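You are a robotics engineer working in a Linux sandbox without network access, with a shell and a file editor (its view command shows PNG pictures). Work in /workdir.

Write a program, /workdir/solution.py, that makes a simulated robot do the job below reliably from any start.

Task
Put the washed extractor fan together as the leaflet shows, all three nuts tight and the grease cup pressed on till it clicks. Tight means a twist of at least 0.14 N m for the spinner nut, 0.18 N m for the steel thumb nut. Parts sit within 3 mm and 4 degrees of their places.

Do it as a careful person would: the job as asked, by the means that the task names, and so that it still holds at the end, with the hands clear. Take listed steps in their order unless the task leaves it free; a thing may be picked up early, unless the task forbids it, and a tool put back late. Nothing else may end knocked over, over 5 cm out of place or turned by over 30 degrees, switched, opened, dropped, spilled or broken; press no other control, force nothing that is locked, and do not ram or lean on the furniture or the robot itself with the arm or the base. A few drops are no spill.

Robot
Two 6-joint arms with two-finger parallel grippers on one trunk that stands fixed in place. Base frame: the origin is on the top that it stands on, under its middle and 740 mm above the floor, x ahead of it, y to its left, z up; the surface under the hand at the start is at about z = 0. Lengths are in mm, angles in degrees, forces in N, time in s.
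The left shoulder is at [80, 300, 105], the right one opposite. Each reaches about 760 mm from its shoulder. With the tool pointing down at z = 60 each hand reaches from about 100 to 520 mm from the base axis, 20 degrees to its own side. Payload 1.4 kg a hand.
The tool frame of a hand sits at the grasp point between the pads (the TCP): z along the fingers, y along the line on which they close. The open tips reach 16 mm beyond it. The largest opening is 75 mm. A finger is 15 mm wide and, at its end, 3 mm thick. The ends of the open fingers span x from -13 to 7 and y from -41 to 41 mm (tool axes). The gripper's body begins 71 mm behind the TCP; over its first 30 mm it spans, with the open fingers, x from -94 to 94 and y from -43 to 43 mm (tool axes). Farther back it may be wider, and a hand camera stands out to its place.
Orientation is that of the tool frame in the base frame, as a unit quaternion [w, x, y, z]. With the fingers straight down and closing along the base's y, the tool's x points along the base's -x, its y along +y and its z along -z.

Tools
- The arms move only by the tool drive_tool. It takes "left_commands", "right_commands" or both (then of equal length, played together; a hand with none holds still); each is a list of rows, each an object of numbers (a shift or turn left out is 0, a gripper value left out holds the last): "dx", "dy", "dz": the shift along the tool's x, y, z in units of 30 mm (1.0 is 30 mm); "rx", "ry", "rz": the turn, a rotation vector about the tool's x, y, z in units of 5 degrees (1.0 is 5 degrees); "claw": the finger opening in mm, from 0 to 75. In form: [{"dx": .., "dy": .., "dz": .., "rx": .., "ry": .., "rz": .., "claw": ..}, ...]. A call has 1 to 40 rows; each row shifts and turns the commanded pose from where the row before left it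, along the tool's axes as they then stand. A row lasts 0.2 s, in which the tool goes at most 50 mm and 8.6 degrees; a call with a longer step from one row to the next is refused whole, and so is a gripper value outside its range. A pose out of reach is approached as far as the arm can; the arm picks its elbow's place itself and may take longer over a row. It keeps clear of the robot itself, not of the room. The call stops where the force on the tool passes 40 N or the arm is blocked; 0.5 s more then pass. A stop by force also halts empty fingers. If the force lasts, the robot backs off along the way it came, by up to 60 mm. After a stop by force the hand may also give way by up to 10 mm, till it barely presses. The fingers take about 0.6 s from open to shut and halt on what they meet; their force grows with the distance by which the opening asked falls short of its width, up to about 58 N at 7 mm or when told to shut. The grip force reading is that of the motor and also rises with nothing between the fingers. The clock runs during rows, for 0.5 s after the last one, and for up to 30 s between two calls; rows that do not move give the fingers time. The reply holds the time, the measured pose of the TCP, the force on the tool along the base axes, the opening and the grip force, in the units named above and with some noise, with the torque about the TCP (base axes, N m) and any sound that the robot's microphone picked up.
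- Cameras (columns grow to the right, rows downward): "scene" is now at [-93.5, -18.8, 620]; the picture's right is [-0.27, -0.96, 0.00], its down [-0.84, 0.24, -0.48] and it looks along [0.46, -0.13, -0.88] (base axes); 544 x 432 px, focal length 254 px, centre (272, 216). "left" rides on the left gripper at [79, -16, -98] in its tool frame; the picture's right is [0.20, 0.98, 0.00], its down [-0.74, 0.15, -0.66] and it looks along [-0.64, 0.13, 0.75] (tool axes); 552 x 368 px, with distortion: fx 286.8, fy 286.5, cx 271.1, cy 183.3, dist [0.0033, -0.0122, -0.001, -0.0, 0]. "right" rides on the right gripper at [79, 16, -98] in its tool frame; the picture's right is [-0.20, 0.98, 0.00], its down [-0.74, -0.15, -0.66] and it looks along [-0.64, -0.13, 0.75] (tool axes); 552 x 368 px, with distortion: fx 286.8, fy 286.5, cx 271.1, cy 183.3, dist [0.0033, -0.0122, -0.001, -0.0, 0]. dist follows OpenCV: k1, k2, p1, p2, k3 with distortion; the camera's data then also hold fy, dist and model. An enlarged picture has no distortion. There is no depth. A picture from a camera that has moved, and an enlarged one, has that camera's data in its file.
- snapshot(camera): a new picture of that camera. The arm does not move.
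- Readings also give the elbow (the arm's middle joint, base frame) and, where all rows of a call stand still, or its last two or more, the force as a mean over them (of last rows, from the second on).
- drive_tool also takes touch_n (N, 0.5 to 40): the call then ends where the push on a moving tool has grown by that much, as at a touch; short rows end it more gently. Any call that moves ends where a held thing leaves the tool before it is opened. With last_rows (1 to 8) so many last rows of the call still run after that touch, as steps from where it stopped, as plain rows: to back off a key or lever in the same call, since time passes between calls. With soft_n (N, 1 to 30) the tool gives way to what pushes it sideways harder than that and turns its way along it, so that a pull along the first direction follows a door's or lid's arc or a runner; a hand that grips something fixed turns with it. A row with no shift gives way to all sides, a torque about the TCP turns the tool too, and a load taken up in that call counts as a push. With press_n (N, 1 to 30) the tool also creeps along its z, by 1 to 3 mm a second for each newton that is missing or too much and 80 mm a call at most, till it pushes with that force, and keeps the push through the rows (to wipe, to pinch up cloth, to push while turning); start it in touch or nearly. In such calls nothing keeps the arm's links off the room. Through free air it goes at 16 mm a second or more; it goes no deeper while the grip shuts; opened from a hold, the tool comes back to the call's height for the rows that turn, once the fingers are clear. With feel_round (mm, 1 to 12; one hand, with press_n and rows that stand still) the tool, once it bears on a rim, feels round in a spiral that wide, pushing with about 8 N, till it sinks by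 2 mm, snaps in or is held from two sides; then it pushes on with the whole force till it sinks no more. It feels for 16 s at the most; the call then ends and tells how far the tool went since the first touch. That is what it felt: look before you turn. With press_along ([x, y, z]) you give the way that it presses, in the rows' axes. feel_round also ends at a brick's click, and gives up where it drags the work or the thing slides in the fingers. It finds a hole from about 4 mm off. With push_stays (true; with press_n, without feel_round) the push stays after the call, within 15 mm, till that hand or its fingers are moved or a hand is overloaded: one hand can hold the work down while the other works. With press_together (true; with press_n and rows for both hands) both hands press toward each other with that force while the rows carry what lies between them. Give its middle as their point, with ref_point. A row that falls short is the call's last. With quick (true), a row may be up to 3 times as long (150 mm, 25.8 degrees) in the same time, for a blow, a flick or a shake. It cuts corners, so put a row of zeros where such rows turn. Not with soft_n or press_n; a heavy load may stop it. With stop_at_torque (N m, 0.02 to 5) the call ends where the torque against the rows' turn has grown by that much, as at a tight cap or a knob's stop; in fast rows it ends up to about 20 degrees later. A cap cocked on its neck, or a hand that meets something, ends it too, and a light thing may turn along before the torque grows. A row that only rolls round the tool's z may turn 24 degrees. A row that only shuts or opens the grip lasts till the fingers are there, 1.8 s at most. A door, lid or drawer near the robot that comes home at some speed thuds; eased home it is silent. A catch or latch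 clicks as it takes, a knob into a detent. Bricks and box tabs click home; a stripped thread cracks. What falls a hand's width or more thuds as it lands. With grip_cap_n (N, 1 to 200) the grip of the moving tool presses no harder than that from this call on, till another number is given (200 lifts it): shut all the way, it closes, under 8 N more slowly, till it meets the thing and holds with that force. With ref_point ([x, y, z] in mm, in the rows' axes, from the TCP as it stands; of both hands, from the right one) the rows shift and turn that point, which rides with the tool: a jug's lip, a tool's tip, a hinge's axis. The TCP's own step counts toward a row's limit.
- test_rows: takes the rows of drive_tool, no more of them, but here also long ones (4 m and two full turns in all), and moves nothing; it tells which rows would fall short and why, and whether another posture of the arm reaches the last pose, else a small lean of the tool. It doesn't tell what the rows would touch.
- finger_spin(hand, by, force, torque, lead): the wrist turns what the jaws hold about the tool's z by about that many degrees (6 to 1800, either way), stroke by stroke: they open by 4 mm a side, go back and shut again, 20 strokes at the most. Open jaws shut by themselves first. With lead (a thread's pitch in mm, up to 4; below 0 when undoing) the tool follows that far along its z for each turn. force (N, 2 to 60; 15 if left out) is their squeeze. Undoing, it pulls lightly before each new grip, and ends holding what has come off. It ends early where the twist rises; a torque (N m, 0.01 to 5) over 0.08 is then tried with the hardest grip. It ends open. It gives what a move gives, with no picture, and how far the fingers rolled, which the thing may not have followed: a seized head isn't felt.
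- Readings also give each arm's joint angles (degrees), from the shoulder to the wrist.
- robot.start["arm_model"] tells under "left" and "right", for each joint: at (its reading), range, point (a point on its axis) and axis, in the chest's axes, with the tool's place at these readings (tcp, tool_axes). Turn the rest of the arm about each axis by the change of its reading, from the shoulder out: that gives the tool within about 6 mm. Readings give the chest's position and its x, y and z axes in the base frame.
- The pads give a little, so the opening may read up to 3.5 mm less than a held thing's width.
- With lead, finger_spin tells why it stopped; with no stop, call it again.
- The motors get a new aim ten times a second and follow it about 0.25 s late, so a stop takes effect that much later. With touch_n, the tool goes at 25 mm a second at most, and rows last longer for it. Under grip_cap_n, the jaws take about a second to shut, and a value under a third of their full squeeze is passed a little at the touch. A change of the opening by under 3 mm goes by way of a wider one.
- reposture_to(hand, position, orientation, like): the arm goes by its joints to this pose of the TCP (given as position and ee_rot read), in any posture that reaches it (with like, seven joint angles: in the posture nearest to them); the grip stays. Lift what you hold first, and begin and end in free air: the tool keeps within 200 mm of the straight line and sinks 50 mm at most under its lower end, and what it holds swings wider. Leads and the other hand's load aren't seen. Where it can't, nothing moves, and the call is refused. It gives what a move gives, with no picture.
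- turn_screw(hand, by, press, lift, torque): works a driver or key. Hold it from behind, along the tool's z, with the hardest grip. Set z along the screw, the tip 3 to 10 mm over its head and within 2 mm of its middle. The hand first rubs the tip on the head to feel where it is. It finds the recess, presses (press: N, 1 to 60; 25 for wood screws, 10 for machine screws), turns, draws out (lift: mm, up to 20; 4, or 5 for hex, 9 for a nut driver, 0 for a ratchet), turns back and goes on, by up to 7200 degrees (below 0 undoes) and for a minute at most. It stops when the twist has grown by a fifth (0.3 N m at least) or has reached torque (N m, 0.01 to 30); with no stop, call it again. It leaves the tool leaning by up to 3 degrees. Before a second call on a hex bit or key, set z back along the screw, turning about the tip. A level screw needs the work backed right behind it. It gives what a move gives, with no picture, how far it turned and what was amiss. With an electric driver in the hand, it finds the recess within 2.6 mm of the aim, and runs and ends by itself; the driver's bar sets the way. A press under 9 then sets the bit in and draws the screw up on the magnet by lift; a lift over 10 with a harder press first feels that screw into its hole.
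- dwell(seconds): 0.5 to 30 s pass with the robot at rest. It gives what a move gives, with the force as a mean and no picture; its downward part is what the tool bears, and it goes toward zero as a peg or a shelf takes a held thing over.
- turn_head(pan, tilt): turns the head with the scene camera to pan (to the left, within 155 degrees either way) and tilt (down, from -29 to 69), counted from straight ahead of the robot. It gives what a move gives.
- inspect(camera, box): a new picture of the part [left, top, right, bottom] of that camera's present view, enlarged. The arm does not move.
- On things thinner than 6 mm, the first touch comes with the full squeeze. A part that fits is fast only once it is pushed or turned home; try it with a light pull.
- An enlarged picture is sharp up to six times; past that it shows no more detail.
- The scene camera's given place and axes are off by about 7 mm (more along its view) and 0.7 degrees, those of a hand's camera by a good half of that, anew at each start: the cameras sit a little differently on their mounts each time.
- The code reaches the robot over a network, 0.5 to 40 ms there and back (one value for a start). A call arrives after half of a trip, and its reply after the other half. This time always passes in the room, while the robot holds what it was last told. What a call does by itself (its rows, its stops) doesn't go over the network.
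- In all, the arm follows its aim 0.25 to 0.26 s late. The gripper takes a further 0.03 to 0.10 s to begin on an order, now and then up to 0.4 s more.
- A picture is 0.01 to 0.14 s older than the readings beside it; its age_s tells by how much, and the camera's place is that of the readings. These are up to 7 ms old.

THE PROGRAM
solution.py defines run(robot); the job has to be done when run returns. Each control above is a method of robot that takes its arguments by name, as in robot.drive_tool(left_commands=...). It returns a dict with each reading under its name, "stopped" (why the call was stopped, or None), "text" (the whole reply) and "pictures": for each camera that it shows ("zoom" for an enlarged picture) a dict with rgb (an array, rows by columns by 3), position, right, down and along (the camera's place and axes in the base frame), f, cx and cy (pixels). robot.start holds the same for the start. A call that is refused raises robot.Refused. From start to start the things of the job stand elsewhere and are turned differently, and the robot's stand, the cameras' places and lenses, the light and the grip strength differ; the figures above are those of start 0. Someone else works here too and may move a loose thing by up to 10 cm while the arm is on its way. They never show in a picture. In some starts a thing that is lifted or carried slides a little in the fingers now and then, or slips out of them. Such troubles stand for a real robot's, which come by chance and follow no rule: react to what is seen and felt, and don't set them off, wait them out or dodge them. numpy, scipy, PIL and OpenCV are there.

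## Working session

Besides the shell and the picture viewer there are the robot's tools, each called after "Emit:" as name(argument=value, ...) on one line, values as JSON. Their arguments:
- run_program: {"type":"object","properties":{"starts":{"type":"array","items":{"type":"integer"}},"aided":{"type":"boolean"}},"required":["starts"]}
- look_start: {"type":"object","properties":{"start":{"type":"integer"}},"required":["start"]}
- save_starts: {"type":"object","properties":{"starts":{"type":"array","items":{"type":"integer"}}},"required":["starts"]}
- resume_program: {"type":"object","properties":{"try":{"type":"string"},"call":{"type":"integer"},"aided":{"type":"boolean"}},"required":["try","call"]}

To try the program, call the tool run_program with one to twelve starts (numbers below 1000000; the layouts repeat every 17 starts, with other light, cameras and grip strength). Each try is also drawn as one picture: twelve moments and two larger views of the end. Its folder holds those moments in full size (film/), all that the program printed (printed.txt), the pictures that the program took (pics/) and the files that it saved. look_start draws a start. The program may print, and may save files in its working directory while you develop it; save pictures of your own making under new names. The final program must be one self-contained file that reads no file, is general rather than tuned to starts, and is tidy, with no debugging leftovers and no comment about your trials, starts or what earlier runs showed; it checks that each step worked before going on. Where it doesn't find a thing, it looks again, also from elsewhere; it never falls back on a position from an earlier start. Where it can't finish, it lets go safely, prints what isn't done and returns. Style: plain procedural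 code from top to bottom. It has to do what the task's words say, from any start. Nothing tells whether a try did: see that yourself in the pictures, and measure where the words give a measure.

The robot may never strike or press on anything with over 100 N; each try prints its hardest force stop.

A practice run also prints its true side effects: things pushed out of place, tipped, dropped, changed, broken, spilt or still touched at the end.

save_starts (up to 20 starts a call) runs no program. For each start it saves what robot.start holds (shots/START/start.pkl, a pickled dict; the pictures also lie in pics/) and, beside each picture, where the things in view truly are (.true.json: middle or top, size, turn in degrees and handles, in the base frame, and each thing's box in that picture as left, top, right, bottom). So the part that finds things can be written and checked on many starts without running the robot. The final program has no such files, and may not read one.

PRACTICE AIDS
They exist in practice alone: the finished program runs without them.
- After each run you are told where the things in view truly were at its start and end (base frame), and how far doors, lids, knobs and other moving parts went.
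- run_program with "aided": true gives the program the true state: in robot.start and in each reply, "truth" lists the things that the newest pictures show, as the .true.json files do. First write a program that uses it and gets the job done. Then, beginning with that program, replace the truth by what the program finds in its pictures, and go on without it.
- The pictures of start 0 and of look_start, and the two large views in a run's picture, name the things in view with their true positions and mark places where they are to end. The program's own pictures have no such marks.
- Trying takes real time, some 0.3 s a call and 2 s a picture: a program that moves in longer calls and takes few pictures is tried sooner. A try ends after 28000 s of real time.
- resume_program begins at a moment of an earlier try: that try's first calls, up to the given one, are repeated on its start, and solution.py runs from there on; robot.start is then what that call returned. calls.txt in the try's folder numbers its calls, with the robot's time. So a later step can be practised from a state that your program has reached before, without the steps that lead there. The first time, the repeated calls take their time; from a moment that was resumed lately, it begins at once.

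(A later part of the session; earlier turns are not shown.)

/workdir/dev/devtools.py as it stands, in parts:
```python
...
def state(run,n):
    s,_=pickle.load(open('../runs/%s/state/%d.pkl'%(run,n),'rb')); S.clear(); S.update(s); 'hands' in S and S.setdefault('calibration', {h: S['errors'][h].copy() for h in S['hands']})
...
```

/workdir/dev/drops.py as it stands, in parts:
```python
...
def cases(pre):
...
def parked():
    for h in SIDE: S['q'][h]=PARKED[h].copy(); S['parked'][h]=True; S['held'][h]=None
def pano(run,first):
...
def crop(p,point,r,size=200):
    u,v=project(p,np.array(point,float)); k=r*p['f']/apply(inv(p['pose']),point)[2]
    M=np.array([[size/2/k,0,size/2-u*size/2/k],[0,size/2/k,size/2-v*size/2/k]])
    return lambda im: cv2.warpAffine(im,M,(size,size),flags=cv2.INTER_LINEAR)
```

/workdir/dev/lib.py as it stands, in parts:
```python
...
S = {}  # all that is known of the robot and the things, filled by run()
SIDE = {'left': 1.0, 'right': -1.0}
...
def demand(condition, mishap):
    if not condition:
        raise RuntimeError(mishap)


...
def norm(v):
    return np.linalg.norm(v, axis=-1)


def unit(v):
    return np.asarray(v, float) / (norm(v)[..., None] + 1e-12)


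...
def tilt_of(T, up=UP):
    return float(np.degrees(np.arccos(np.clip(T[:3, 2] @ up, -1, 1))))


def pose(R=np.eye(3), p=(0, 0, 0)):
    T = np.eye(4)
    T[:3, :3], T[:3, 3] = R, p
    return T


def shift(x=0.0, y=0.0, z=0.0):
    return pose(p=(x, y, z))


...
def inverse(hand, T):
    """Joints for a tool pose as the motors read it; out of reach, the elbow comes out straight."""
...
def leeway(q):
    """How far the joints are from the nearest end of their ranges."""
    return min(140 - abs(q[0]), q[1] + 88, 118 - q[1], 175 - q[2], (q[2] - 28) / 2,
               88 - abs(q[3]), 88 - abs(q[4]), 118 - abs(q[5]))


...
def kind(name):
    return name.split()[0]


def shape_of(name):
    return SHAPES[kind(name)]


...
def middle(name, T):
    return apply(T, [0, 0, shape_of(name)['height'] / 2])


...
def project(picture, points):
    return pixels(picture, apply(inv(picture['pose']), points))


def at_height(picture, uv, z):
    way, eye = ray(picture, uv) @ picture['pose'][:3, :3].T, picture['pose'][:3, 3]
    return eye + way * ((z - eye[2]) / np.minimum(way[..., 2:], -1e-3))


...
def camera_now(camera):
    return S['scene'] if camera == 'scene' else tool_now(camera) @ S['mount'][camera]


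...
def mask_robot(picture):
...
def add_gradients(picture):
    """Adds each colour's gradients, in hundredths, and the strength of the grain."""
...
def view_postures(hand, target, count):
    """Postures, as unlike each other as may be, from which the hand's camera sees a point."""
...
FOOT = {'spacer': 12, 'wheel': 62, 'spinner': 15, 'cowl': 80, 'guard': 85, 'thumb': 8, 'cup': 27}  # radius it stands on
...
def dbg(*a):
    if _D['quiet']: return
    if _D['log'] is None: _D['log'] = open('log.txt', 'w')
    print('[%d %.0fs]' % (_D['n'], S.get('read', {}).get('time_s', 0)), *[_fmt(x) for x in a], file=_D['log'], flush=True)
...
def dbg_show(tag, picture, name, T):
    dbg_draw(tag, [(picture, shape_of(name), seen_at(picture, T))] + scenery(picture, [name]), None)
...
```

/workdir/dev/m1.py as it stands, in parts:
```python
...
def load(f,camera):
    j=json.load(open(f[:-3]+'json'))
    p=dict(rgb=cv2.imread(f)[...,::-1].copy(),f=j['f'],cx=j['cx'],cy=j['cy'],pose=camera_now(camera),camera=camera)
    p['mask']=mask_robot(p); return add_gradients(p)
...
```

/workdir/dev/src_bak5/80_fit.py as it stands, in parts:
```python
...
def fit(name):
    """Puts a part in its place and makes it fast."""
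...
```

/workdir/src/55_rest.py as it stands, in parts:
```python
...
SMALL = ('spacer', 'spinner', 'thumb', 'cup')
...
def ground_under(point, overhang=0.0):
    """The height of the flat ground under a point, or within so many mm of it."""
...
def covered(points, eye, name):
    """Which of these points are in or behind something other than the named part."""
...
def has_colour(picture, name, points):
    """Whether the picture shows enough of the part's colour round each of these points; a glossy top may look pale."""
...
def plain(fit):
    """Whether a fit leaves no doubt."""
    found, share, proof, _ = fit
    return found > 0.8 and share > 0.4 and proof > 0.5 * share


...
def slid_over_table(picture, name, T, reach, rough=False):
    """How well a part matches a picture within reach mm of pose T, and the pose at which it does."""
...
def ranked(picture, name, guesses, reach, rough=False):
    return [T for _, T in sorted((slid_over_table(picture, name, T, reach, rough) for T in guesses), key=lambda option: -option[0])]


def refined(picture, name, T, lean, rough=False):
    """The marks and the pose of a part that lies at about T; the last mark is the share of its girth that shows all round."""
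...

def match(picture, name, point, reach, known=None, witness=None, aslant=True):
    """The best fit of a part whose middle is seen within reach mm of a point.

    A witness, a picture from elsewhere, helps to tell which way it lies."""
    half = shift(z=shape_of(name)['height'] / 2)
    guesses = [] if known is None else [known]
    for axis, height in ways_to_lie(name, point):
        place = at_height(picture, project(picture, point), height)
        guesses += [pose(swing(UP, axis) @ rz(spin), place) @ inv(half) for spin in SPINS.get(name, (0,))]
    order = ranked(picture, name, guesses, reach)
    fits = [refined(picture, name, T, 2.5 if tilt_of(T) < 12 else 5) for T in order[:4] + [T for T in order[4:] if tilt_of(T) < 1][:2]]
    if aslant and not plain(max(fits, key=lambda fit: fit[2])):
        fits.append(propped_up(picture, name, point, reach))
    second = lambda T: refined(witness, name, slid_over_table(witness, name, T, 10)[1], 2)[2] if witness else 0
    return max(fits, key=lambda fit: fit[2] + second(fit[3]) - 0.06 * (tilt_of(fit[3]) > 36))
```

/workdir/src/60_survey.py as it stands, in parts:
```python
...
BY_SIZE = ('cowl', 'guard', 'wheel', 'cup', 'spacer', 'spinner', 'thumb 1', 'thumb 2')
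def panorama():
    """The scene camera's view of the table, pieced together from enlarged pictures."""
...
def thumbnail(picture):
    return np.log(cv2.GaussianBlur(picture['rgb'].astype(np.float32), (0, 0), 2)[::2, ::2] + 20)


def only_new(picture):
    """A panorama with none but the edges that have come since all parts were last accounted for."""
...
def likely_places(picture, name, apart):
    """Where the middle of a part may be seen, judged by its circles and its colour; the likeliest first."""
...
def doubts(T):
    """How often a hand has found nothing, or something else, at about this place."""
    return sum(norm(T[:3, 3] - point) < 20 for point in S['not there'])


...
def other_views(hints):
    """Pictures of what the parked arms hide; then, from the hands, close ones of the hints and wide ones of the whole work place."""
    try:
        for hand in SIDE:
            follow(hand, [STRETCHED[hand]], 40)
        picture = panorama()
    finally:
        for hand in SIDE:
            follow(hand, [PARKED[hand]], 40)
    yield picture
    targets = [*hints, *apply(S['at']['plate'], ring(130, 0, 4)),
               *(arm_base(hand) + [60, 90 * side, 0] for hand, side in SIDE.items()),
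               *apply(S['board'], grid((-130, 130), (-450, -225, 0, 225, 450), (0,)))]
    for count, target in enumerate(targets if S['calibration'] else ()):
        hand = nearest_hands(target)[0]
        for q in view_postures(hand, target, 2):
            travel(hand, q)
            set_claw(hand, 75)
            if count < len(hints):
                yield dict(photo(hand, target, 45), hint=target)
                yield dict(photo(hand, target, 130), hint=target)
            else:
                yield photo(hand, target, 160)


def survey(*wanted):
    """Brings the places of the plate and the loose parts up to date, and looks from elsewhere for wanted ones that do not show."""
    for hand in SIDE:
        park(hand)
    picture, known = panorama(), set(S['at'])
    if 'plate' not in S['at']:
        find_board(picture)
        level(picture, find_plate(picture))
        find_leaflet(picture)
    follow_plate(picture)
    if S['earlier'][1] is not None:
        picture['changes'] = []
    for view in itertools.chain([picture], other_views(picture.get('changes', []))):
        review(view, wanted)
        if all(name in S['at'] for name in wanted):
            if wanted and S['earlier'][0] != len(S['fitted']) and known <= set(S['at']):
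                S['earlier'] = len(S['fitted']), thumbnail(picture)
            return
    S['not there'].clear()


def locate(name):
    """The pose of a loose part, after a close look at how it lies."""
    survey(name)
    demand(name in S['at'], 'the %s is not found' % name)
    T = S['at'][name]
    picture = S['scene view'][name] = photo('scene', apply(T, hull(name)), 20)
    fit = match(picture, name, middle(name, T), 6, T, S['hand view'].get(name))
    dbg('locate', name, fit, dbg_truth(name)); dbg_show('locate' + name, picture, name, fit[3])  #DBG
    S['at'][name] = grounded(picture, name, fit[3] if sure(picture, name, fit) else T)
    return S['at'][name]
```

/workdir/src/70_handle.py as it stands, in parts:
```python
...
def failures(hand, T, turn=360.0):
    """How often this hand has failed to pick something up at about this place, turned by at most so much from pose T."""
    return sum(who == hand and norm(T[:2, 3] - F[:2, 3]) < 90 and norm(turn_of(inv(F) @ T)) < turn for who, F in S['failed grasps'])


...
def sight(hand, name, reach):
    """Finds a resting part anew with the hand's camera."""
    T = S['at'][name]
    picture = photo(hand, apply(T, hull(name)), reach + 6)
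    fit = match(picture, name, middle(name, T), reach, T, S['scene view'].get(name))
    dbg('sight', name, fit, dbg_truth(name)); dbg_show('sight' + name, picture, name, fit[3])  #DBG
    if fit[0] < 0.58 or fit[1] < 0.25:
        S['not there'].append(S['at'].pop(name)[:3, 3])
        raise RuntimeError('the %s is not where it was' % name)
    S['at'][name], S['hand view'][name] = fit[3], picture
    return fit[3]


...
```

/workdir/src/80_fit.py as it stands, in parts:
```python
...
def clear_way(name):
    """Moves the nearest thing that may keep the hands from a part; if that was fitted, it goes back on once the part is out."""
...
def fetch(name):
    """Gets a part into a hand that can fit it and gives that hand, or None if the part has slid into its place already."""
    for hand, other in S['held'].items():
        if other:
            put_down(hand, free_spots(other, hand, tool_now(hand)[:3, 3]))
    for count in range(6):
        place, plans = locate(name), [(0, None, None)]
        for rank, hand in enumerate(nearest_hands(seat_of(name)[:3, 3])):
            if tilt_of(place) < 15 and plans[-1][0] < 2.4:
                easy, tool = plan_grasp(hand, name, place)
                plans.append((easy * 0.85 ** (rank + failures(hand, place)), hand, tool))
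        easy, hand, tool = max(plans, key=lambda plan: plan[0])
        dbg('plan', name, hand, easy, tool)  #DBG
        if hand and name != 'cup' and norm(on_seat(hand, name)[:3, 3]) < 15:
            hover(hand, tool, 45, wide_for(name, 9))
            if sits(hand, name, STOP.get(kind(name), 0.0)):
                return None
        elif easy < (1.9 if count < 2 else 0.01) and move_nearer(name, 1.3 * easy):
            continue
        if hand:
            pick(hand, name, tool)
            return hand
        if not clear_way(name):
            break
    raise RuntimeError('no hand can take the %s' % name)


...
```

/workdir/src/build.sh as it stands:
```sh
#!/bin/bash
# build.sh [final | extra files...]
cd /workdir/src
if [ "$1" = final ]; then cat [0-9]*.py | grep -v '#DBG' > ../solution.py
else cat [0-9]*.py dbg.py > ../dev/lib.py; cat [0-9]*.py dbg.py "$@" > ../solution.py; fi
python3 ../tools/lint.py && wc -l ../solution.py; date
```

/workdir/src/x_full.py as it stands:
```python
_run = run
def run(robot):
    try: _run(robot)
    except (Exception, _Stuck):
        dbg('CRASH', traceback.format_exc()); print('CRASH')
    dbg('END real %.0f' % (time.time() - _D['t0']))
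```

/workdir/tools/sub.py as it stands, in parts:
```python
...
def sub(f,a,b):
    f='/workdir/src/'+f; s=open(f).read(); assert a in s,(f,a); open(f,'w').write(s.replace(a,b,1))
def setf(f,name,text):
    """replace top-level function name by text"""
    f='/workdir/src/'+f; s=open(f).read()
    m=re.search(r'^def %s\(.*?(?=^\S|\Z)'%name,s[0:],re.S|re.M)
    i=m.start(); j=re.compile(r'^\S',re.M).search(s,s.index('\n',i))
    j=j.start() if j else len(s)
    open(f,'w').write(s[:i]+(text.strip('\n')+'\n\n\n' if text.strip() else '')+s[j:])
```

View /tmp/a.png

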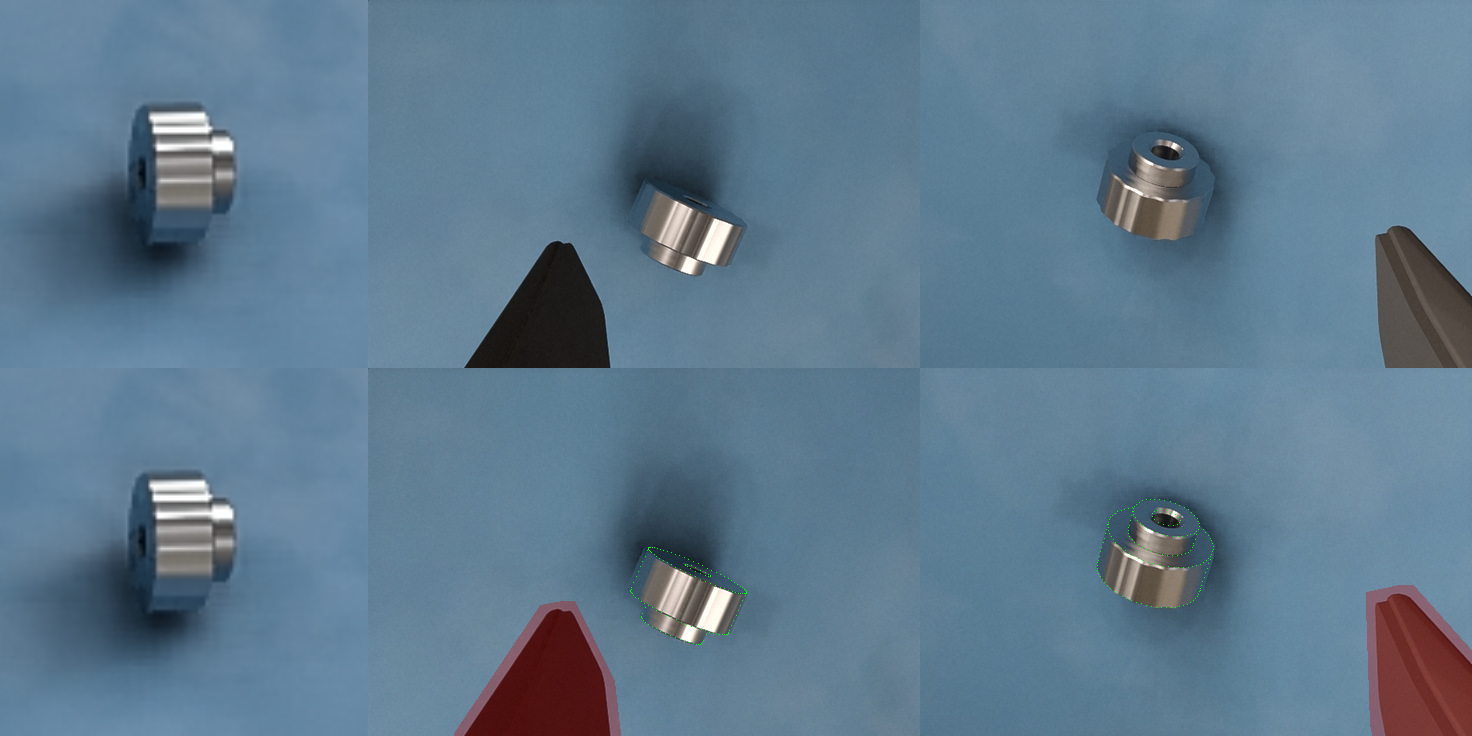

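```bash
cd /workdir; n=$(grep -n TROUBLE runs/034_start7/log.txt | head -1 | cut -d: -f1); sed -n $((n-12)),$((n+14))p runs/034_start7/log.txt | cut -c1-330; cd dev; python3 - <<'EOF'
from drops import *
import collections
cnt=collections.Counter()
for a in '028*,030*,031*,034*'.split(','):
  for run,sv,name,a,b,t in cases(a):
    state(run,sv); S['at'].pop(name,None)
    others=[v[:3,3] for n,v in S['at'].items() if kind(n)==kind(name)]
    tr=max(t,key=lambda u:min([norm(u[:2]-o[:2]) for o in others],default=0)) if t else [300,0,0,0,-15]
    cnt[kind(name),int(round(tr[4]/15)*15)]+=1
for k in FOOT: print(k,sorted((t,c) for (n,t),c in cnt.items() if n==k))
EOF
```

```text
[646 724s]    settle 7 [-0.03  0.19 -1.3 ]
[646 724s]    at P[ 0.05 -0.19 16.5 ] z[-0.004, -0.012, 1.0] h70.0 F [ 0.5 -0.4  0.1] M [ 0.03  0.02 -0.01] w 24.70 T (((467.00 72.00 140.00) 86.00 1) ((279.00 -241.00 16.00) -38.00 0)) (((369.00 79.00 68.00) -5.00 0))
[647 726s]    at P[ 0.44 -0.29 10.75] z[0.007, -0.018, 1.0] h70.0 F [-0.3  0.6  0.1] M [ 0.03 -0.02  0.  ] w 24.50 T (((467.00 71.00 134.00) 86.00 2) ((279.00 -241.00 16.00) -38.00 0)) (((369.00 79.00 68.00) -5.00 0))
[648 727s]    at P[ 0.82 -0.68  5.84] z[-0.006, -0.004, 1.0] h70.0 F [ 2.1 -2.8  1.3] M [ 0.25  0.08 -0.02] w 24.50 T (((468.00 71.00 129.00) 86.00 0) ((279.00 -241.00 16.00) -38.00 0)) (((369.00 79.00 68.00) -5.00 0))
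[651 730s]    at P[ 0.91 -1.09  5.73] z[-0.009, 0.002, 1.0] h69.8 F [ 2.9 -2.4  1.5] M [0.03 0.05 0.02] w 24.50 T (((468.00 71.00 129.00) 86.00 1) ((279.00 -241.00 16.00) -38.00 0)) (((369.00 79.00 68.00) -5.00 0))
[651 730s] SAVE on thumb 1 real 871 cpu 146 rss 326
[658 733s] measure thumb 1 [ 0.46 -0.45  0.09  0.07  0.09  0.11  0.54  0.29 -0.16 -0.75 -1.22  0.    1.07  0.03  0.28  0.04 -0.15  0.  ] ((0.90 1.00) (0.00 0.00) (0.85 1.00) (0.00 0.00) (0.84 1.00) (1.00 0.02) (0.81 0.08))
[658 733s]    at P[ 0.82 -0.48  5.57] z[-0.028, -0.013, 1.0] h69.8 F [-3.   1.5 -1.8] M [-0.01 -0.03  0.04] w 38.50 T (((468.00 71.00 129.00) 86.00 0) ((279.00 -241.00 16.00) -38.00 0)) (((369.00 79.00 68.00) -5.00 0))
[658 733s] SAVE placed thumb 1 real 876 cpu 147 rss 326
[658 733s] strokes left 405 265 35.00
[665 737s] measure thumb 1 [ 2.66  0.37  1.63  0.09 -0.17 -0.18  2.2  -1.88  3.   -0.11 -0.42 -0.    1.    0.02  0.37  0.04 -0.11 -0.1 ] ((0.88 1.00) (0.00 0.00) (0.78 1.00) (0.00 0.00) (0.12 0.81) (0.89 0.02) (0.40 0.10))
[665 737s]    at P[3.26 0.9  8.67] z[-0.033, -0.02, 0.999] h69.8 F [1.3 0.5 0.9] M [0.   0.02 0.02] w 41.60 T (((468.00 71.00 129.00) 86.00 0) ((279.00 -241.00 16.00) -38.00 0)) (((369.00 79.00 68.00) -5.00 0))
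[665 737s] TROUBLE RuntimeError('the thumb 1 has come off its thread') install:2115 > install:1910 > screw_down:1799
[667 737s] SAVE trouble real 883 cpu 149 rss 326
[684 747s] locate thumb 1 (0.87 1.00 0.60 P[471.43  74.25 123.29] z[-0.02, -0.017, 1.0] h65.8) (((468.00 71.00 129.00) 86.00 0) ((279.00 -241.00 16.00) -38.00 0))
[684 747s] plan thumb 1 left 2.78 P[466.09  77.23 144.26] z[0.302, -0.176, -0.937] h145.2
[688 755s] resync [-0.06  0.15  1.28 -0.48 -0.02  0.01] [-0.3   0.07 -0.39  0.1   0.36 -0.38]
[692 755s] measure thumb 1 [ 0.73 -1.31  2.28  0.12 -0.06 -0.26  0.97 -1.5   2.7   0.38  0.25 -0.    1.16  0.11  0.2   0.02 -0.11 -0.11] ((0.88 1.00) (0.00 0.00) (0.92 1.00) (0.00 0.00) (0.19 0.99) (0.89 0.02) (0.38 0.08))
[692 755s]    at P[-0.26 -0.48 10.63] z[-0.011, -0.02, 1.0] h69.8 F [ 0.5 -0.7  1. ] M [-0.01  0.02  0.01] w 44.50 T (((468.00 71.00 129.00) 86.00 0) ((279.00 -241.00 16.00) -38.00 0)) (((369.00 79.00 68.00) -5.00 0))
[696 758s] sight thumb 1 (0.89 1.00 0.51 P[474.    74.01 124.81] z[-0.016, -0.014, 1.0] h65.8) (((468.00 71.00 129.00) 86.00 0) ((279.00 -241.00 16.00) -38.00 0))
[698 761s] sight thumb 1 (0.87 1.00 0.46 P[472.87  74.19 124.19] z[-0.032, 0.005, 0.999] h65.8) (((468.00 71.00 129.00) 86.00 0) ((279.00 -241.00 16.00) -38.00 0))
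[700 766s]    settle 1 [-0.23  0.22  0.85]
[700 766s] grasp thumb 1 [ 0.   -0.07  0.9 ] (-0.10 -1.20 0.10) [-31.04  35.2   54.91  69.11   2.28  -2.7 ]
[703 769s] hold thumb 1 [-1.66 -0.96  0.8  -0.16  0.97  0.96] 0.89 (42.40 26.82 29.46 35.30) 24.70 (((467.00 72.00 151.00) 84.00 1) ((279.00 -241.00 16.00) -38.00 0))
[703 769s] SAVE fetched thumb 1 real 917 cpu 157 rss 326
[706 772s] hold thumb 1 [-0.34 -0.17  0.42  0.28 -0.17  0.06] 0.99 (51.83 51.83 41.69 45.06) 24.70 (((468.00 74.00 158.00) 105.00 1) ((279.00 -241.00 16.00) -38.00 0))
[711 774s] measure thumb 1 [ 0.03 -0.68 -1.06 -0.01  0.07  0.07 -0.13 -0.05  0.31 -0.03 -0.52  0.08  1.1   0.14  0.26 -0.01 -0.1  -0.06] ((0.97 0.61) (1.00 0.01) (0.95 0.57) (0.00 0.00) (0.93 0.39) (0.95 0.02) (0.78 0.11))
spacer [(0, 31), (30, 2), (60, 1), (90, 1), (180, 2)]
wheel [(0, 22), (15, 9), (45, 1), (60, 1)]
spinner [(0, 20), (15, 1), (30, 2), (90, 1), (135, 1), (180, 3)]
cowl [(0, 21), (15, 7)]
guard [(0, 21), (30, 1), (45, 1)]
thumb [(0, 34), (30, 1), (45, 2), (90, 2), (180, 3)]
cup [(0, 10), (15, 1), (165, 3), (180, 2)]
```

```bash
cd /workdir; sed -n 1,182p src/10_geom.py | grep -v '^$' | sed -n 1,200p | grep -E -A1 '^def |^[A-Z_]+ ?[=,]' | grep -v '^--' | cut -c1-150; grep -l "not found" runs/0{28,29,30,31,34}*/log.txt | while read f; do echo $f $(grep -c "TROUBLE.*not found" $f) $(grep "TROUBLE.*not found" $f | head -1 | cut -c1-70); done; grep -h -B30 "TROUBLE.*left the" runs/0{2,3}*/log.txt | grep -E "\] hold |TROUBLE.*left the" | grep -B1 TROUBLE | grep hold | awk '{print $4}' | sort | uniq -c; nproc; free -g | head -2; df -h /workdir | tail -1
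```

```text
S = {}  # all that is known of the robot and the things, filled by run()
SIDE = {'left': 1.0, 'right': -1.0}
OTHER = {'left': 'right', 'right': 'left'}
UP = np.array([0.0, 0.0, 1.0])
DOWN = np.diag([-1.0, 1.0, -1.0])
TCP_FROM_WRIST = np.array([44.0, 0.0, 166.3])
UPPER_ARM, FOREARM = 264.0, np.array([-60.0, 0.0, 245.0])
def demand(condition, mishap):
    if not condition:
def norm(v):
    return np.linalg.norm(v, axis=-1)
def unit(v):
    return np.asarray(v, float) / (norm(v)[..., None] + 1e-12)
def wrap(angle, period=360.0):
    return (angle + period / 2) % period - period / 2
def heading(v):
    return float(np.degrees(np.arctan2(v[1], v[0])))
def rot(vector):
    return cv2.Rodrigues(np.radians(np.asarray(vector, float)))[0]
def rx(angle):
    return rot([angle, 0, 0])
def ry(angle):
    return rot([0, angle, 0])
def rz(angle):
    return rot([0, 0, angle])
def turn_of(T):
    return np.degrees(Rotation.from_matrix(T[:3, :3]).as_rotvec())
def swing(a, b):
    """The shortest rotation that takes direction a to direction b."""
def tilt_of(T, up=UP):
    return float(np.degrees(np.arccos(np.clip(T[:3, 2] @ up, -1, 1))))
def pose(R=np.eye(3), p=(0, 0, 0)):
    T = np.eye(4)
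def shift(x=0.0, y=0.0, z=0.0):
    return pose(p=(x, y, z))
def step(x):
    """The pose of a small shift x[:3] and turn x[3:]."""
def apply(T, points):
    return np.asarray(points, float) @ T[:3, :3].T + T[:3, 3]
def blend(A, B, t):
    return pose(A[:3, :3] @ rot(t * turn_of(inv(A) @ B)), A[:3, 3] + t * (B[:3, 3] - A[:3, 3]))
def grid(xs, ys, zs):
    return np.array(list(itertools.product(xs, ys, zs)), float)
def ring(radius, z, count, x=0.0, y=0.0):
    a = np.linspace(0, 2 * np.pi, count, endpoint=False)
def arm_base(hand):
    return np.array([60.0, 300.0 * SIDE[hand], 0.0])
def nearest_hands(point):
    return sorted(S['calibration'], key=lambda hand: norm(point - arm_base(hand)))
def links(hand, q):
    shoulder = pose(rz(q[0]), arm_base(hand)) @ pose(ry(q[1]), [20, 0, 105])
def forward(hand, q):
    return links(hand, q)[-1]
def inverse(hand, T):
    """Joints for a tool pose as the motors read it; out of reach, the elbow comes out straight."""
def leeway(q):
    """How far the joints are from the nearest end of their ranges."""
def footing(hand, errors):
    base = pose(p=arm_base(hand))
def true_tool(hand, q, errors=None):
    """Where the tool truly is. errors: six joint offsets, the arm's footing, the tool's seat."""
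def joints_for(hand, T):
    """The joint readings at which the tool truly has pose T."""
def joints_now(hand):
    return S['q'][hand] + [S['play'][hand], 0, 0, 0, 0, 0]
def tool_now(hand):
    return true_tool(hand, joints_now(hand))
runs/028_start71/log.txt 1 [379 546s] TROUBLE RuntimeError('the spacer is not found') fit:1768 >
runs/028_start73/log.txt 2 [386 529s] TROUBLE RuntimeError('the spacer is not found') fit:1768 >
runs/028_start80/log.txt 3 [686 858s] TROUBLE RuntimeError('the cowl is not found') fit:1768 > fe
runs/028_start82/log.txt 2 [367 511s] TROUBLE RuntimeError('the wheel is not found') fit:1768 > f
runs/028_start83/log.txt 2 [293 404s] TROUBLE RuntimeError('the spacer is not found') fit:1768 >
runs/028_start84/log.txt 2 [629 802s] TROUBLE RuntimeError('the cowl is not found') fit:1768 > fe
runs/030_start101/log.txt 2 [426 508s] TROUBLE RuntimeError('the wheel is not found') fit:1870 > f
runs/030_start98/log.txt 2 [759 886s] TROUBLE RuntimeError('the cowl is not found') fit:1870 > fe
runs/031_start105/log.txt 1 [600 816s] TROUBLE RuntimeError('the spinner is not found') fit:1895 >
runs/031_start107/log.txt 3 [495 752s] TROUBLE RuntimeError('the wheel is not found') fit:1895 > f
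runs/031_start117/log.txt 2 [489 734s] TROUBLE RuntimeError('the wheel is not found') fit:1895 > f
runs/031_start93/log.txt 3 [855 1444s] TROUBLE RuntimeError('the guard is not found') fit:1895 >
runs/034_start12/log.txt 5 [909 1255s] TROUBLE RuntimeError('the thumb 1 is not found') install:2
      5 RuntimeError('the
      5 cowl
      3 guard
      4 spacer
      6 thumb
      3 wheel
2
               total        used        free      shared  buff/cache   available
Mem:               3           0           1           0           2           3
/dev/vda        252G   17G   66G  20% /
```

```bash
cd /workdir/dev; cat >> drops.py <<'EOF'
def zooms(run):
    calls=[int(l.split()[0]) for l in open('../runs/%s/calls.txt'%run) if 'inspect' in l]
    files=sorted(glob.glob('../runs/%s/pics/*_zoom.png'%run),key=lambda f:int(re.findall(r'(\d+)_zoom',f)[0]))
    return dict(zip(calls,files))
def cam_pose(j): return pose(Rotation.from_matrix(np.stack([j[a] for a in ('right','down','along')],1)).as_matrix(),j['position'])
def view(run,call):
    f=zooms(run)[call]; j=json.load(open(f[:-3]+'json')); parked(); cam='scene'
    if norm(np.array(j['position'])-S['scene'][:3,3])>60:
        cam=j.get('camera') or j.get('of'); st=S['start']
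        if cam not in SIDE: cam='left' if j['position'][1]>0 else 'right'
        opts=[]
        for h in SIDE:
            T0=pose(Rotation.from_quat(np.roll(st[h+'_ee_rot'],-1)).as_matrix(),st[h+'_position'])
            q=inverse(h,cam_pose(j)@inv(inv(T0)@cam_pose(st['pictures'][h]))); opts.append((min(leeway(q),2)+(h==cam),h,q))
        _,cam,q=max(opts,key=lambda o:o[0]); S['q'][cam]=q; S['parked'][cam]=False; S['read'][cam+'_grip_width']=75
    p=dict(rgb=cv2.imread(f)[...,::-1].copy(),f=j['f'],cx=j['cx'],cy=j['cy'],pose=camera_now(cam),camera=cam)
    p['mask']=mask_robot(p); return add_gradients(p)
def truth_of(name,t):
    others=[v[:3,3] for n,v in S['at'].items() if kind(n)==kind(name) and n!=name]
    return max(t,key=lambda u:min([norm(u[:2]-o[:2]) for o in others],default=0)) if t else [300,0,0,0,-1]
EOF
cat > d8.py <<'EOF'
from drops import *
rows=[]
for run,name in (('031_start93','guard'),('031_start107','wheel'),('031_start117','wheel'),('031_start105','spinner')):
    run,sv,name,a,b,t=[c for c in cases(run) if c[2]==name][-1]
    state(run,sv); parked(); tr=truth_of(name,t); p=pano(run,b); print(run,sv,b,tr,list(S['at']))
    r=shape_of(name)['radius']*1.3+30
    ims=[crop(p,tr[:3],r,300)(p['rgb'])]
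    for c in [c for c in zooms(run) if c>b+26][:60]:
        if len(ims)==5: break
        v=view(run,c); u,w=project(v,np.array(tr[:3]))
        if v['camera']!='scene' and 60<u<490 and 40<w<330: ims.append(crop(v,tr[:3],r,300)(v['rgb'])); print(c,end=' ')
    rows.append(np.hstack(ims+[ims[0]*0]*(5-len(ims))))
cv2.imwrite('/tmp/a.png',np.vstack(rows)[...,::-1])
EOF
python3 d8.py
```

```text
031_start93 653 659 [353.0, -38.0, 75.0, 136.0, 33.0] ['plate', 'leaflet', 'cup', 'thumb 1', 'thumb 2', 'spacer', 'wheel', 'spinner', 'cowl']
691 692 697 704 031_start107 303 309 [286.0, 409.0, 68.0, 7.0, 64.0] ['plate', 'leaflet', 'cowl', 'guard', 'cup', 'spinner', 'thumb 1', 'thumb 2', 'spacer']
346 347 371 375 031_start117 285 291 [374.0, 245.0, 67.0, -154.0, 47.0] ['plate', 'leaflet', 'cowl', 'guard', 'cup', 'spinner', 'thumb 1', 'thumb 2', 'spacer']
323 324 328 329 031_start105 352 358 [172.0, 67.0, 30.0, 154.0, 136.0] ['plate', 'leaflet', 'cowl', 'guard', 'cup', 'thumb 1', 'thumb 2', 'spacer', 'wheel']
399 438 439 443 
```

View /tmp/a.png

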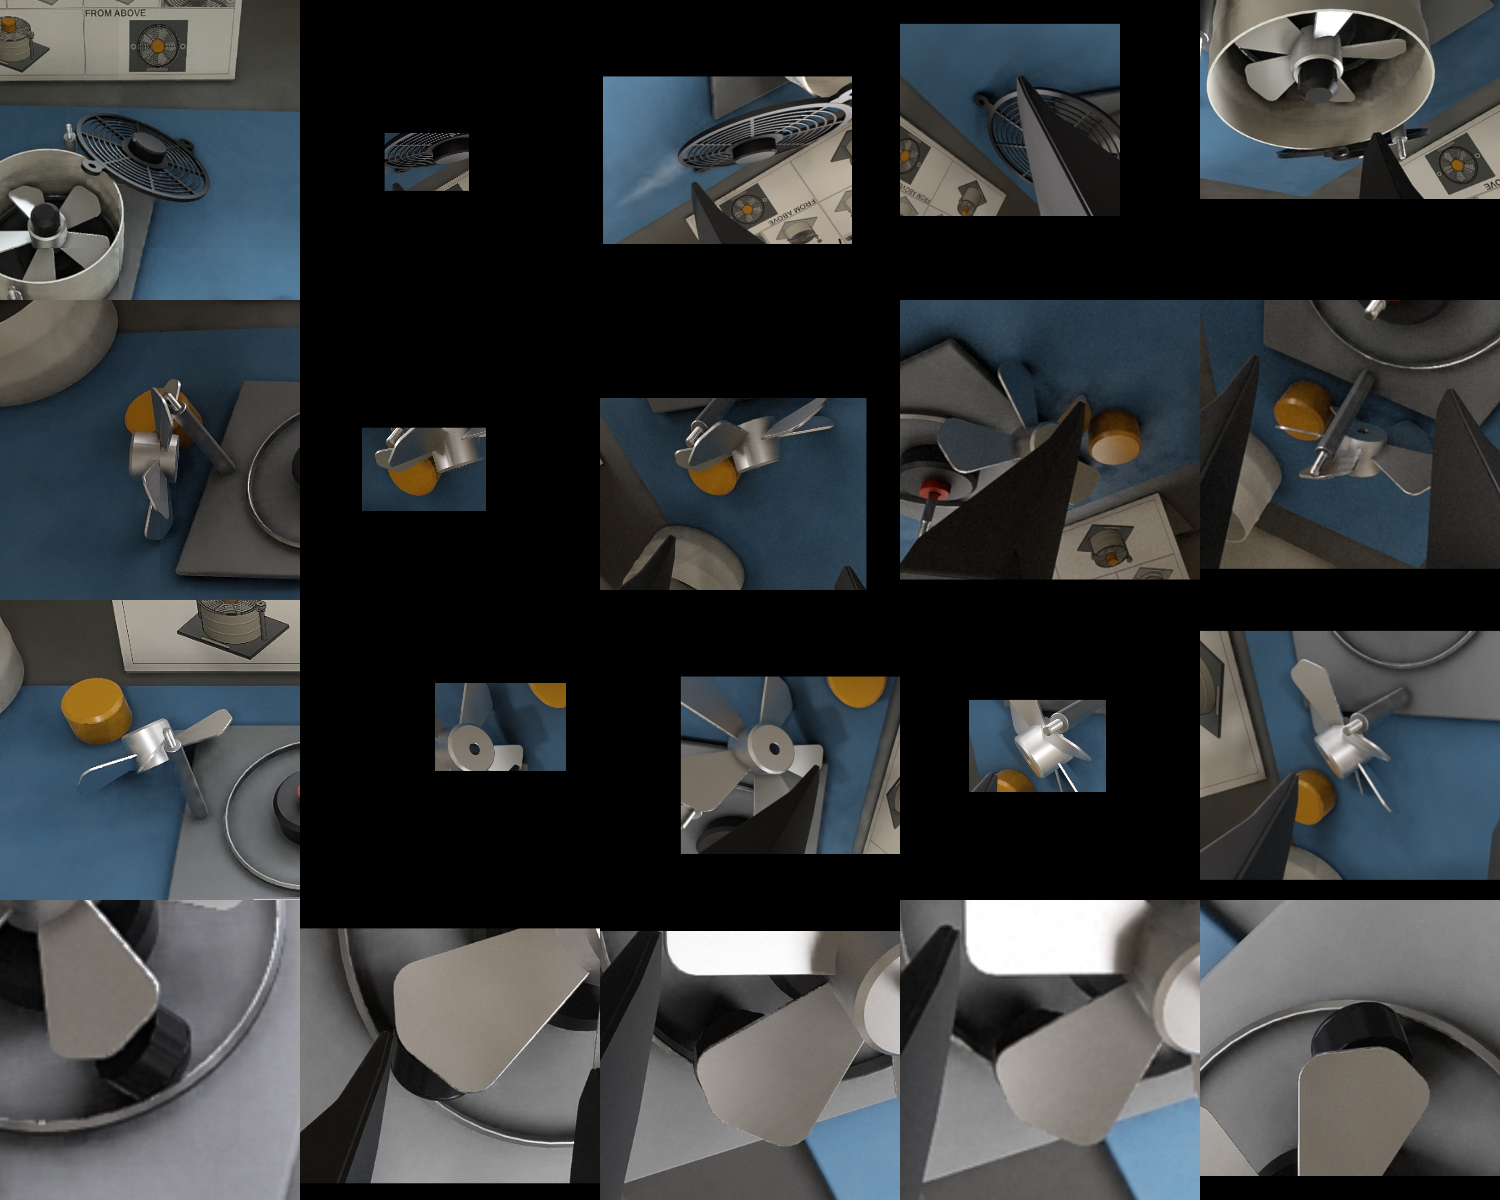

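```bash
cd /workdir; awk '{n=substr($1,2)+0} n>=352 && n<=560' runs/031_start105/log.txt | grep -E "TROUBLE|plan|move|sight|locate|found" | cut -c1-240 | head -30; for r in 031_start93:659 031_start107:309 031_start117:291; do awk -v a=${r#*:} '{n=substr($1,2)+0} n>=a && n<=a+12' runs/${r%:*}/log.txt | grep " new " | cut -c1-200; done
```

```text
[369 329s] found spinner P[174.6   74.8   35.02] z[-0.173, -0.671, -0.721] h-25.7 (((172.00 67.00 30.00) 154.00 136))
[370 329s] locate spinner (0.89 0.55 0.30 P[174.7   74.79  34.58] z[-0.177, -0.691, -0.701] h-25.3) (((172.00 67.00 30.00) 154.00 136))
[370 329s] plan spinner None 0 None
[370 329s] move spinner left P[9.85 0.   9.26] z[-0.985, 0.0, 0.174] h91.8 P[351.   241.59  21.49] z[0.9, -0.159, 0.407] h84.1
[375 350s] sight spinner (1.00 0.12 0.06 P[171.6   75.14  34.51] z[-0.171, -0.684, -0.709] h-25.3) (((172.00 67.00 30.00) 154.00 136))
[375 350s] TROUBLE RuntimeError('the spinner is not where it was') fit:1895 > fetch:1880 > move_nearer:1635 > pick:1538 > sight:1502
[393 369s] found spinner P[173.2   74.48  38.24] z[-0.178, -0.659, -0.731] h-26.2 (((172.00 67.00 30.00) 154.00 136))
[394 369s] locate spinner (0.91 0.55 0.30 P[172.88  74.38  38.66] z[-0.199, -0.668, -0.717] h-26.6) (((172.00 67.00 30.00) 154.00 136))
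[394 369s] plan spinner None 0 None
[394 369s] move spinner left P[9.85 0.   9.26] z[-0.985, 0.0, 0.174] h91.8 P[351.   241.59  21.49] z[0.9, -0.159, 0.407] h84.1
[399 394s] sight spinner (1.00 0.13 0.06 P[171.62  75.81  38.55] z[-0.192, -0.659, -0.727] h-26.6) (((172.00 67.00 30.00) 154.00 136))
[399 394s] TROUBLE RuntimeError('the spinner is not where it was') fit:1895 > fetch:1880 > move_nearer:1635 > pick:1538 > sight:1502
[417 411s] found spinner None (((172.00 67.00 30.00) 154.00 136))
[433 431s] found spinner None (((172.00 67.00 30.00) 154.00 136))
[438 442s] found spinner None (((172.00 67.00 30.00) 154.00 136))
[439 442s] found spinner None (((172.00 67.00 30.00) 154.00 136))
[443 458s] found spinner None (((172.00 67.00 30.00) 154.00 136))
[444 458s] found spinner None (((172.00 67.00 30.00) 154.00 136))
[448 482s] found spinner None (((172.00 67.00 30.00) 154.00 136))
[449 482s] found spinner None (((172.00 67.00 30.00) 154.00 136))
[453 505s] found spinner None (((172.00 67.00 30.00) 154.00 136))
[454 505s] found spinner None (((172.00 67.00 30.00) 154.00 136))
[460 537s] found spinner None (((172.00 67.00 30.00) 154.00 136))
[461 537s] found spinner None (((172.00 67.00 30.00) 154.00 136))
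[465 553s] found spinner None (((172.00 67.00 30.00) 154.00 136))
[466 553s] found spinner None (((172.00 67.00 30.00) 154.00 136))
[472 578s] found spinner None (((172.00 67.00 30.00) 154.00 136))
[476 583s] found spinner None (((172.00 67.00 30.00) 154.00 136))
[482 600s] found spinner None (((172.00 67.00 30.00) 154.00 136))
[486 609s] found spinner None (((172.00 67.00 30.00) 154.00 136))
[670 752s]   new guard [436. -52.  14.] (0.74 0.99 0.32 P[348.31 -28.88  66.52] z[0.45, -0.405, 0.796] h133.1)
[670 752s]   new guard [292.99  38.88  30.96] (0.10 0.06 0.08 P[306.21  77.09  19.81] z[0.0, -0.003, 1.0] h170.8)
[670 752s]   new guard [ 256. -116.   14.] (0.37 1.00 0.09 P[266.95 -55.38 138.93] z[0.478, -0.527, 0.703] h146.7)
[320 307s]   new wheel [346. 448.  20.] (0.31 1.00 -0.02 P[229.81 331.15 110.61] z[-0.653, 0.576, 0.492] h50.6)
[320 307s]   new wheel [122. 446.  20.] (0.42 0.70 0.11 P[ 87.57 428.42  74.42] z[0.923, 0.019, 0.383] h56.2)
[320 307s]   new wheel [754. 648.  20.] (0.14 0.29 0.04 P[818.84 712.85   1.79] z[-0.018, 0.009, 1.0] h0.9)
[320 307s]   new cup [352. 442.  20.] (0.56 0.86 0.35 P[346.15 436.01  12.04] z[-0.014, 0.008, 1.0] h0.0)
[302 278s]   new wheel [412. 260.  20.] (0.43 0.91 0.10 P[413.9  198.4   20.53] z[0.549, 0.483, 0.682] h36.1)
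[302 278s]   new wheel [452. 414.  20.] (0.08 0.65 -0.09 P[449.34 410.36   8.37] z[0.004, 0.001, 1.0] h28.0)
[302 278s]   new wheel [744. 446.  20.] (0.10 1.00 -0.20 P[718.91 443.1   17.11] z[0.893, 0.04, 0.448] h-0.1)
```

```bash
cd /workdir/src; PYTHONPATH=../tools python3 - <<'EOF'
from sub import *
setf('55_rest.py','sure','''def likely(picture, name, fit):
    found, share, proof, T = fit
    return found > 0.6 and share > 0.4 and proof > 0.05 and has_colour(picture, name, middle(name, T)[None])[0]


def sure(picture, name, fit):
    return fit[2] > max(0.4 * fit[1], 0.25) and likely(picture, name, fit)
''')
sub('55_rest.py','''    guesses = [] if known is None else [known]
''','''    guesses = []
''')
sub('55_rest.py','''    order = ranked(picture, name, guesses, reach)
    fits = [refined(picture, name, T, 2.5 if tilt_of(T) < 12 else 5) for T in order[:4] + [T for T in order[4:] if tilt_of(T) < 1][:2]]
''','''    order = ranked(picture, name, guesses, reach)
    chosen = ranked(picture, name, known, reach) + order[:4] + [T for T in order[4:] if tilt_of(T) < 1][:2]
    fits = [refined(picture, name, T, 2.5 if tilt_of(T) < 12 else 5) for T in chosen]
''')
sub('55_rest.py','known=None, witness','known=(), witness')
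sub('55_rest.py','''    half = shift(z=shape_of(name)['height'] / 2)
    guesses = []
''','''    half, guesses = shift(z=shape_of(name)['height'] / 2), []
''')
sub('55_rest.py','''    A witness, a picture''','''    Known poses are tried as well. A witness, a picture''')
sub('60_survey.py',"middle(name, T), 6, T, S['hand view']","middle(name, T), 6, [T], S['hand view']")
sub('70_handle.py',"middle(name, T), reach, T, S['scene view']","middle(name, T), reach, [T], S['scene view']")
sub('70_handle.py','''    if fit[0] < 0.58 or fit[1] < 0.25:
        S['not there'].append(S['at'].pop(name)[:3, 3])
        raise RuntimeError('the %s is not where it was' % name)
''','''    if fit[0] < 0.58:
        S['not there'].append(S['at'].pop(name)[:3, 3])
        raise RuntimeError('the %s is not where it was' % name)
    demand(fit[1] > 0.25, 'too little of the %s shows' % name)
''')
setf('60_survey.py','search','''def seen_twice(name, eye, fit):
    """Whether a fit makes enough proof together with a glimpse of the same pose from another side."""
    centre, slack = middle(name, fit[3]), 6 + shape_of(name)['radius'] / 8
    return any(proof + fit[2] > 0.3 and unit(eye - centre) @ unit(other_eye - centre) < 0.96
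               and tilt_of(T, fit[3][:3, 2]) < 12 and norm(middle(name, T) - centre) < slack
               for proof, other_eye, T in S['glimpses'][name])


def fits_of_changes(picture, name):
    """Fits of a part where a panorama has changed; these places are noted for a closer look."""
    new, shape, top = only_new(picture), shape_of(name), ground_under(S['at']['plate'][:3, 3])
    for point in likely_places(new, name, shape['radius'])[:3]:
        on_plate, leaning = (at_height(picture, project(picture, point), z) for z in (top + shape['height'] / 2, 65))
        point = on_plate if ground_under(on_plate) == top else point
        found, share, proof, T = fit = match(new, name, point, 12 + shape['radius'] / 2)
        dbg('  new', name, point, (found, share, proof + 0.15, T))  #DBG
        hint = middle(name, T) if likely(picture, name, fit) else point if kind(name) in SMALL else leaning
        if all(norm(hint - other) > 20 for other in picture['changes']):
            picture['changes'].append(hint)
        yield found, share, proof + 0.15, T


def search(picture, name):
    """Looks for a loose part all over a picture, and harder where something has changed; gives its pose or None."""
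    radius, eye, fits = shape_of(name)['radius'], picture['pose'][:3, 3], []
    settled = lambda least: any(plain(fit) and fit[2] > least and not doubts(fit[3]) for fit in fits)
    points = likely_places(picture, name, 3 + radius / 7)
    for point in points[~covered(points, eye, name)][:8]:
        if not settled(0.6):
            fits.append(match(picture, name, point, 18 if name == 'cowl' else 6, aslant=False))
            dbg('  try', name, point, fits[-1])  #DBG
    if 'hint' in picture and not settled(0.5):
        fits.append(match(picture, name, picture['hint'], 15 + radius / 2))
        dbg('  hint', name, picture['hint'], fits[-1]); dbg_show('hint' + name, picture, name, fits[-1][3])  #DBG
    if 'changes' in picture and not settled(0.5):
        fits += fits_of_changes(picture, name)
    for *_, T in sorted(S['glimpses'][name], key=lambda glimpse: -glimpse[0])[:3]:
        fits.append(refined(picture, name, slid_over_table(picture, name, T, 6 + radius / 8)[1], 5))
        dbg('  again', name, middle(name, T), fits[-1])  #DBG
    fits = [fit for fit in fits if likely(picture, name, fit) and doubts(fit[3]) < 2]
    proven = [fit for fit in fits if sure(picture, name, fit) or seen_twice(name, eye, fit)]
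    S['glimpses'][name] += [(proof, eye, T) for _, _, proof, T in fits]
    return max(proven, key=lambda fit: fit[2] - 0.2 * doubts(fit[3]), default=[None])[-1]
''')
sub('60_survey.py','''    picture, known = panorama(), set(S['at'])
''','''    picture, known = panorama(), set(S['at'])
    S['glimpses'] = {name: [] for name in BY_SIZE}
''')
sub('60_survey.py',"view_postures(hand, target, 2):","view_postures(hand, target, 2 if count else 4):")
sub('80_fit.py','''        place, plans = locate(name), [(0, None, None)]
''','''        place, plans = locate(name), [(0, None, None)]
        if count == 0 and sum(failures(hand, place) for hand in SIDE) in (2, 5) and clear_way(name):
            continue
''')
EOF
./build.sh x_full.py; cd ../dev; cat > d9.py <<'EOF'
from drops import *
import time
run,name=sys.argv[1],sys.argv[2].replace('_',' '); N=int(sys.argv[3])
run,sv,name,a,b,t=[c for c in cases(run) if c[2]==name][-1]
state(run,sv); parked(); S['at'].pop(name,None); tr=truth_of(name,t); S['earlier']=(0,thumbnail(pano(run,a))); p=pano(run,b); p['changes']=[]
S['glimpses']={n:[] for n in BY_SIZE}; print(run,name,tr)
def show(tag,T,t0):
    print(tag,'%.0fs'%(time.time()-t0),'None' if T is None else 'FOUND off %s tilt %d'%((middle(name,T)-tr[:3]).round().astype(int),tilt_of(T)),
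      ' '.join('%s%d/%d/%d@%d,%d'%(r[0][2].upper(),100*r[3][0],100*r[3][1],100*r[3][2],norm(middle(name,r[3][3])-tr[:3]),tilt_of(r[3][3])) for r in rec if r[3][0]>.6 and r[3][1]>.4 and r[3][2]>0.03 or r[0][2] in 'nh'),flush=True); rec.clear()
rec=[]; lib.dbg=lambda *a: rec.append(a)
t0=time.time(); show('pano',search(p,name),t0); print(p['changes'])
for c in [c for c in zooms(run) if c>b+26][:N]:
    v=view(run,c)
    if v['camera']=='scene': continue
    u,w=project(v,p['changes'][0])
    if 60<u<490 and 40<w<330: v['hint']=p['changes'][0]
    t0=time.time(); T=search(v,name)
    if T is not None or 'hint' in v or any(r[3][0]>.6 and r[3][1]>.4 and r[3][2]>0.03 for r in rec): show(c,T,t0)
    rec.clear()
EOF
(python3 d9.py 034_start12 thumb_1 40; python3 d9.py 031_start93 guard 20) > /tmp/o1 2>&1 & (python3 d9.py 031_start107 wheel 30; python3 d9.py 031_start117 wheel 30) > /tmp/o2 2>&1; wait; cat /tmp/o1 /tmp/o2 | cut -c1-220
```

```text
STATE KEYS ['glimpses']
2127 ../solution.py
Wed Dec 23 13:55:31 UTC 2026
Still running in the background as job /tmp/bash_jobs.1000/7ff53140a7a7 (pid 17311).
```

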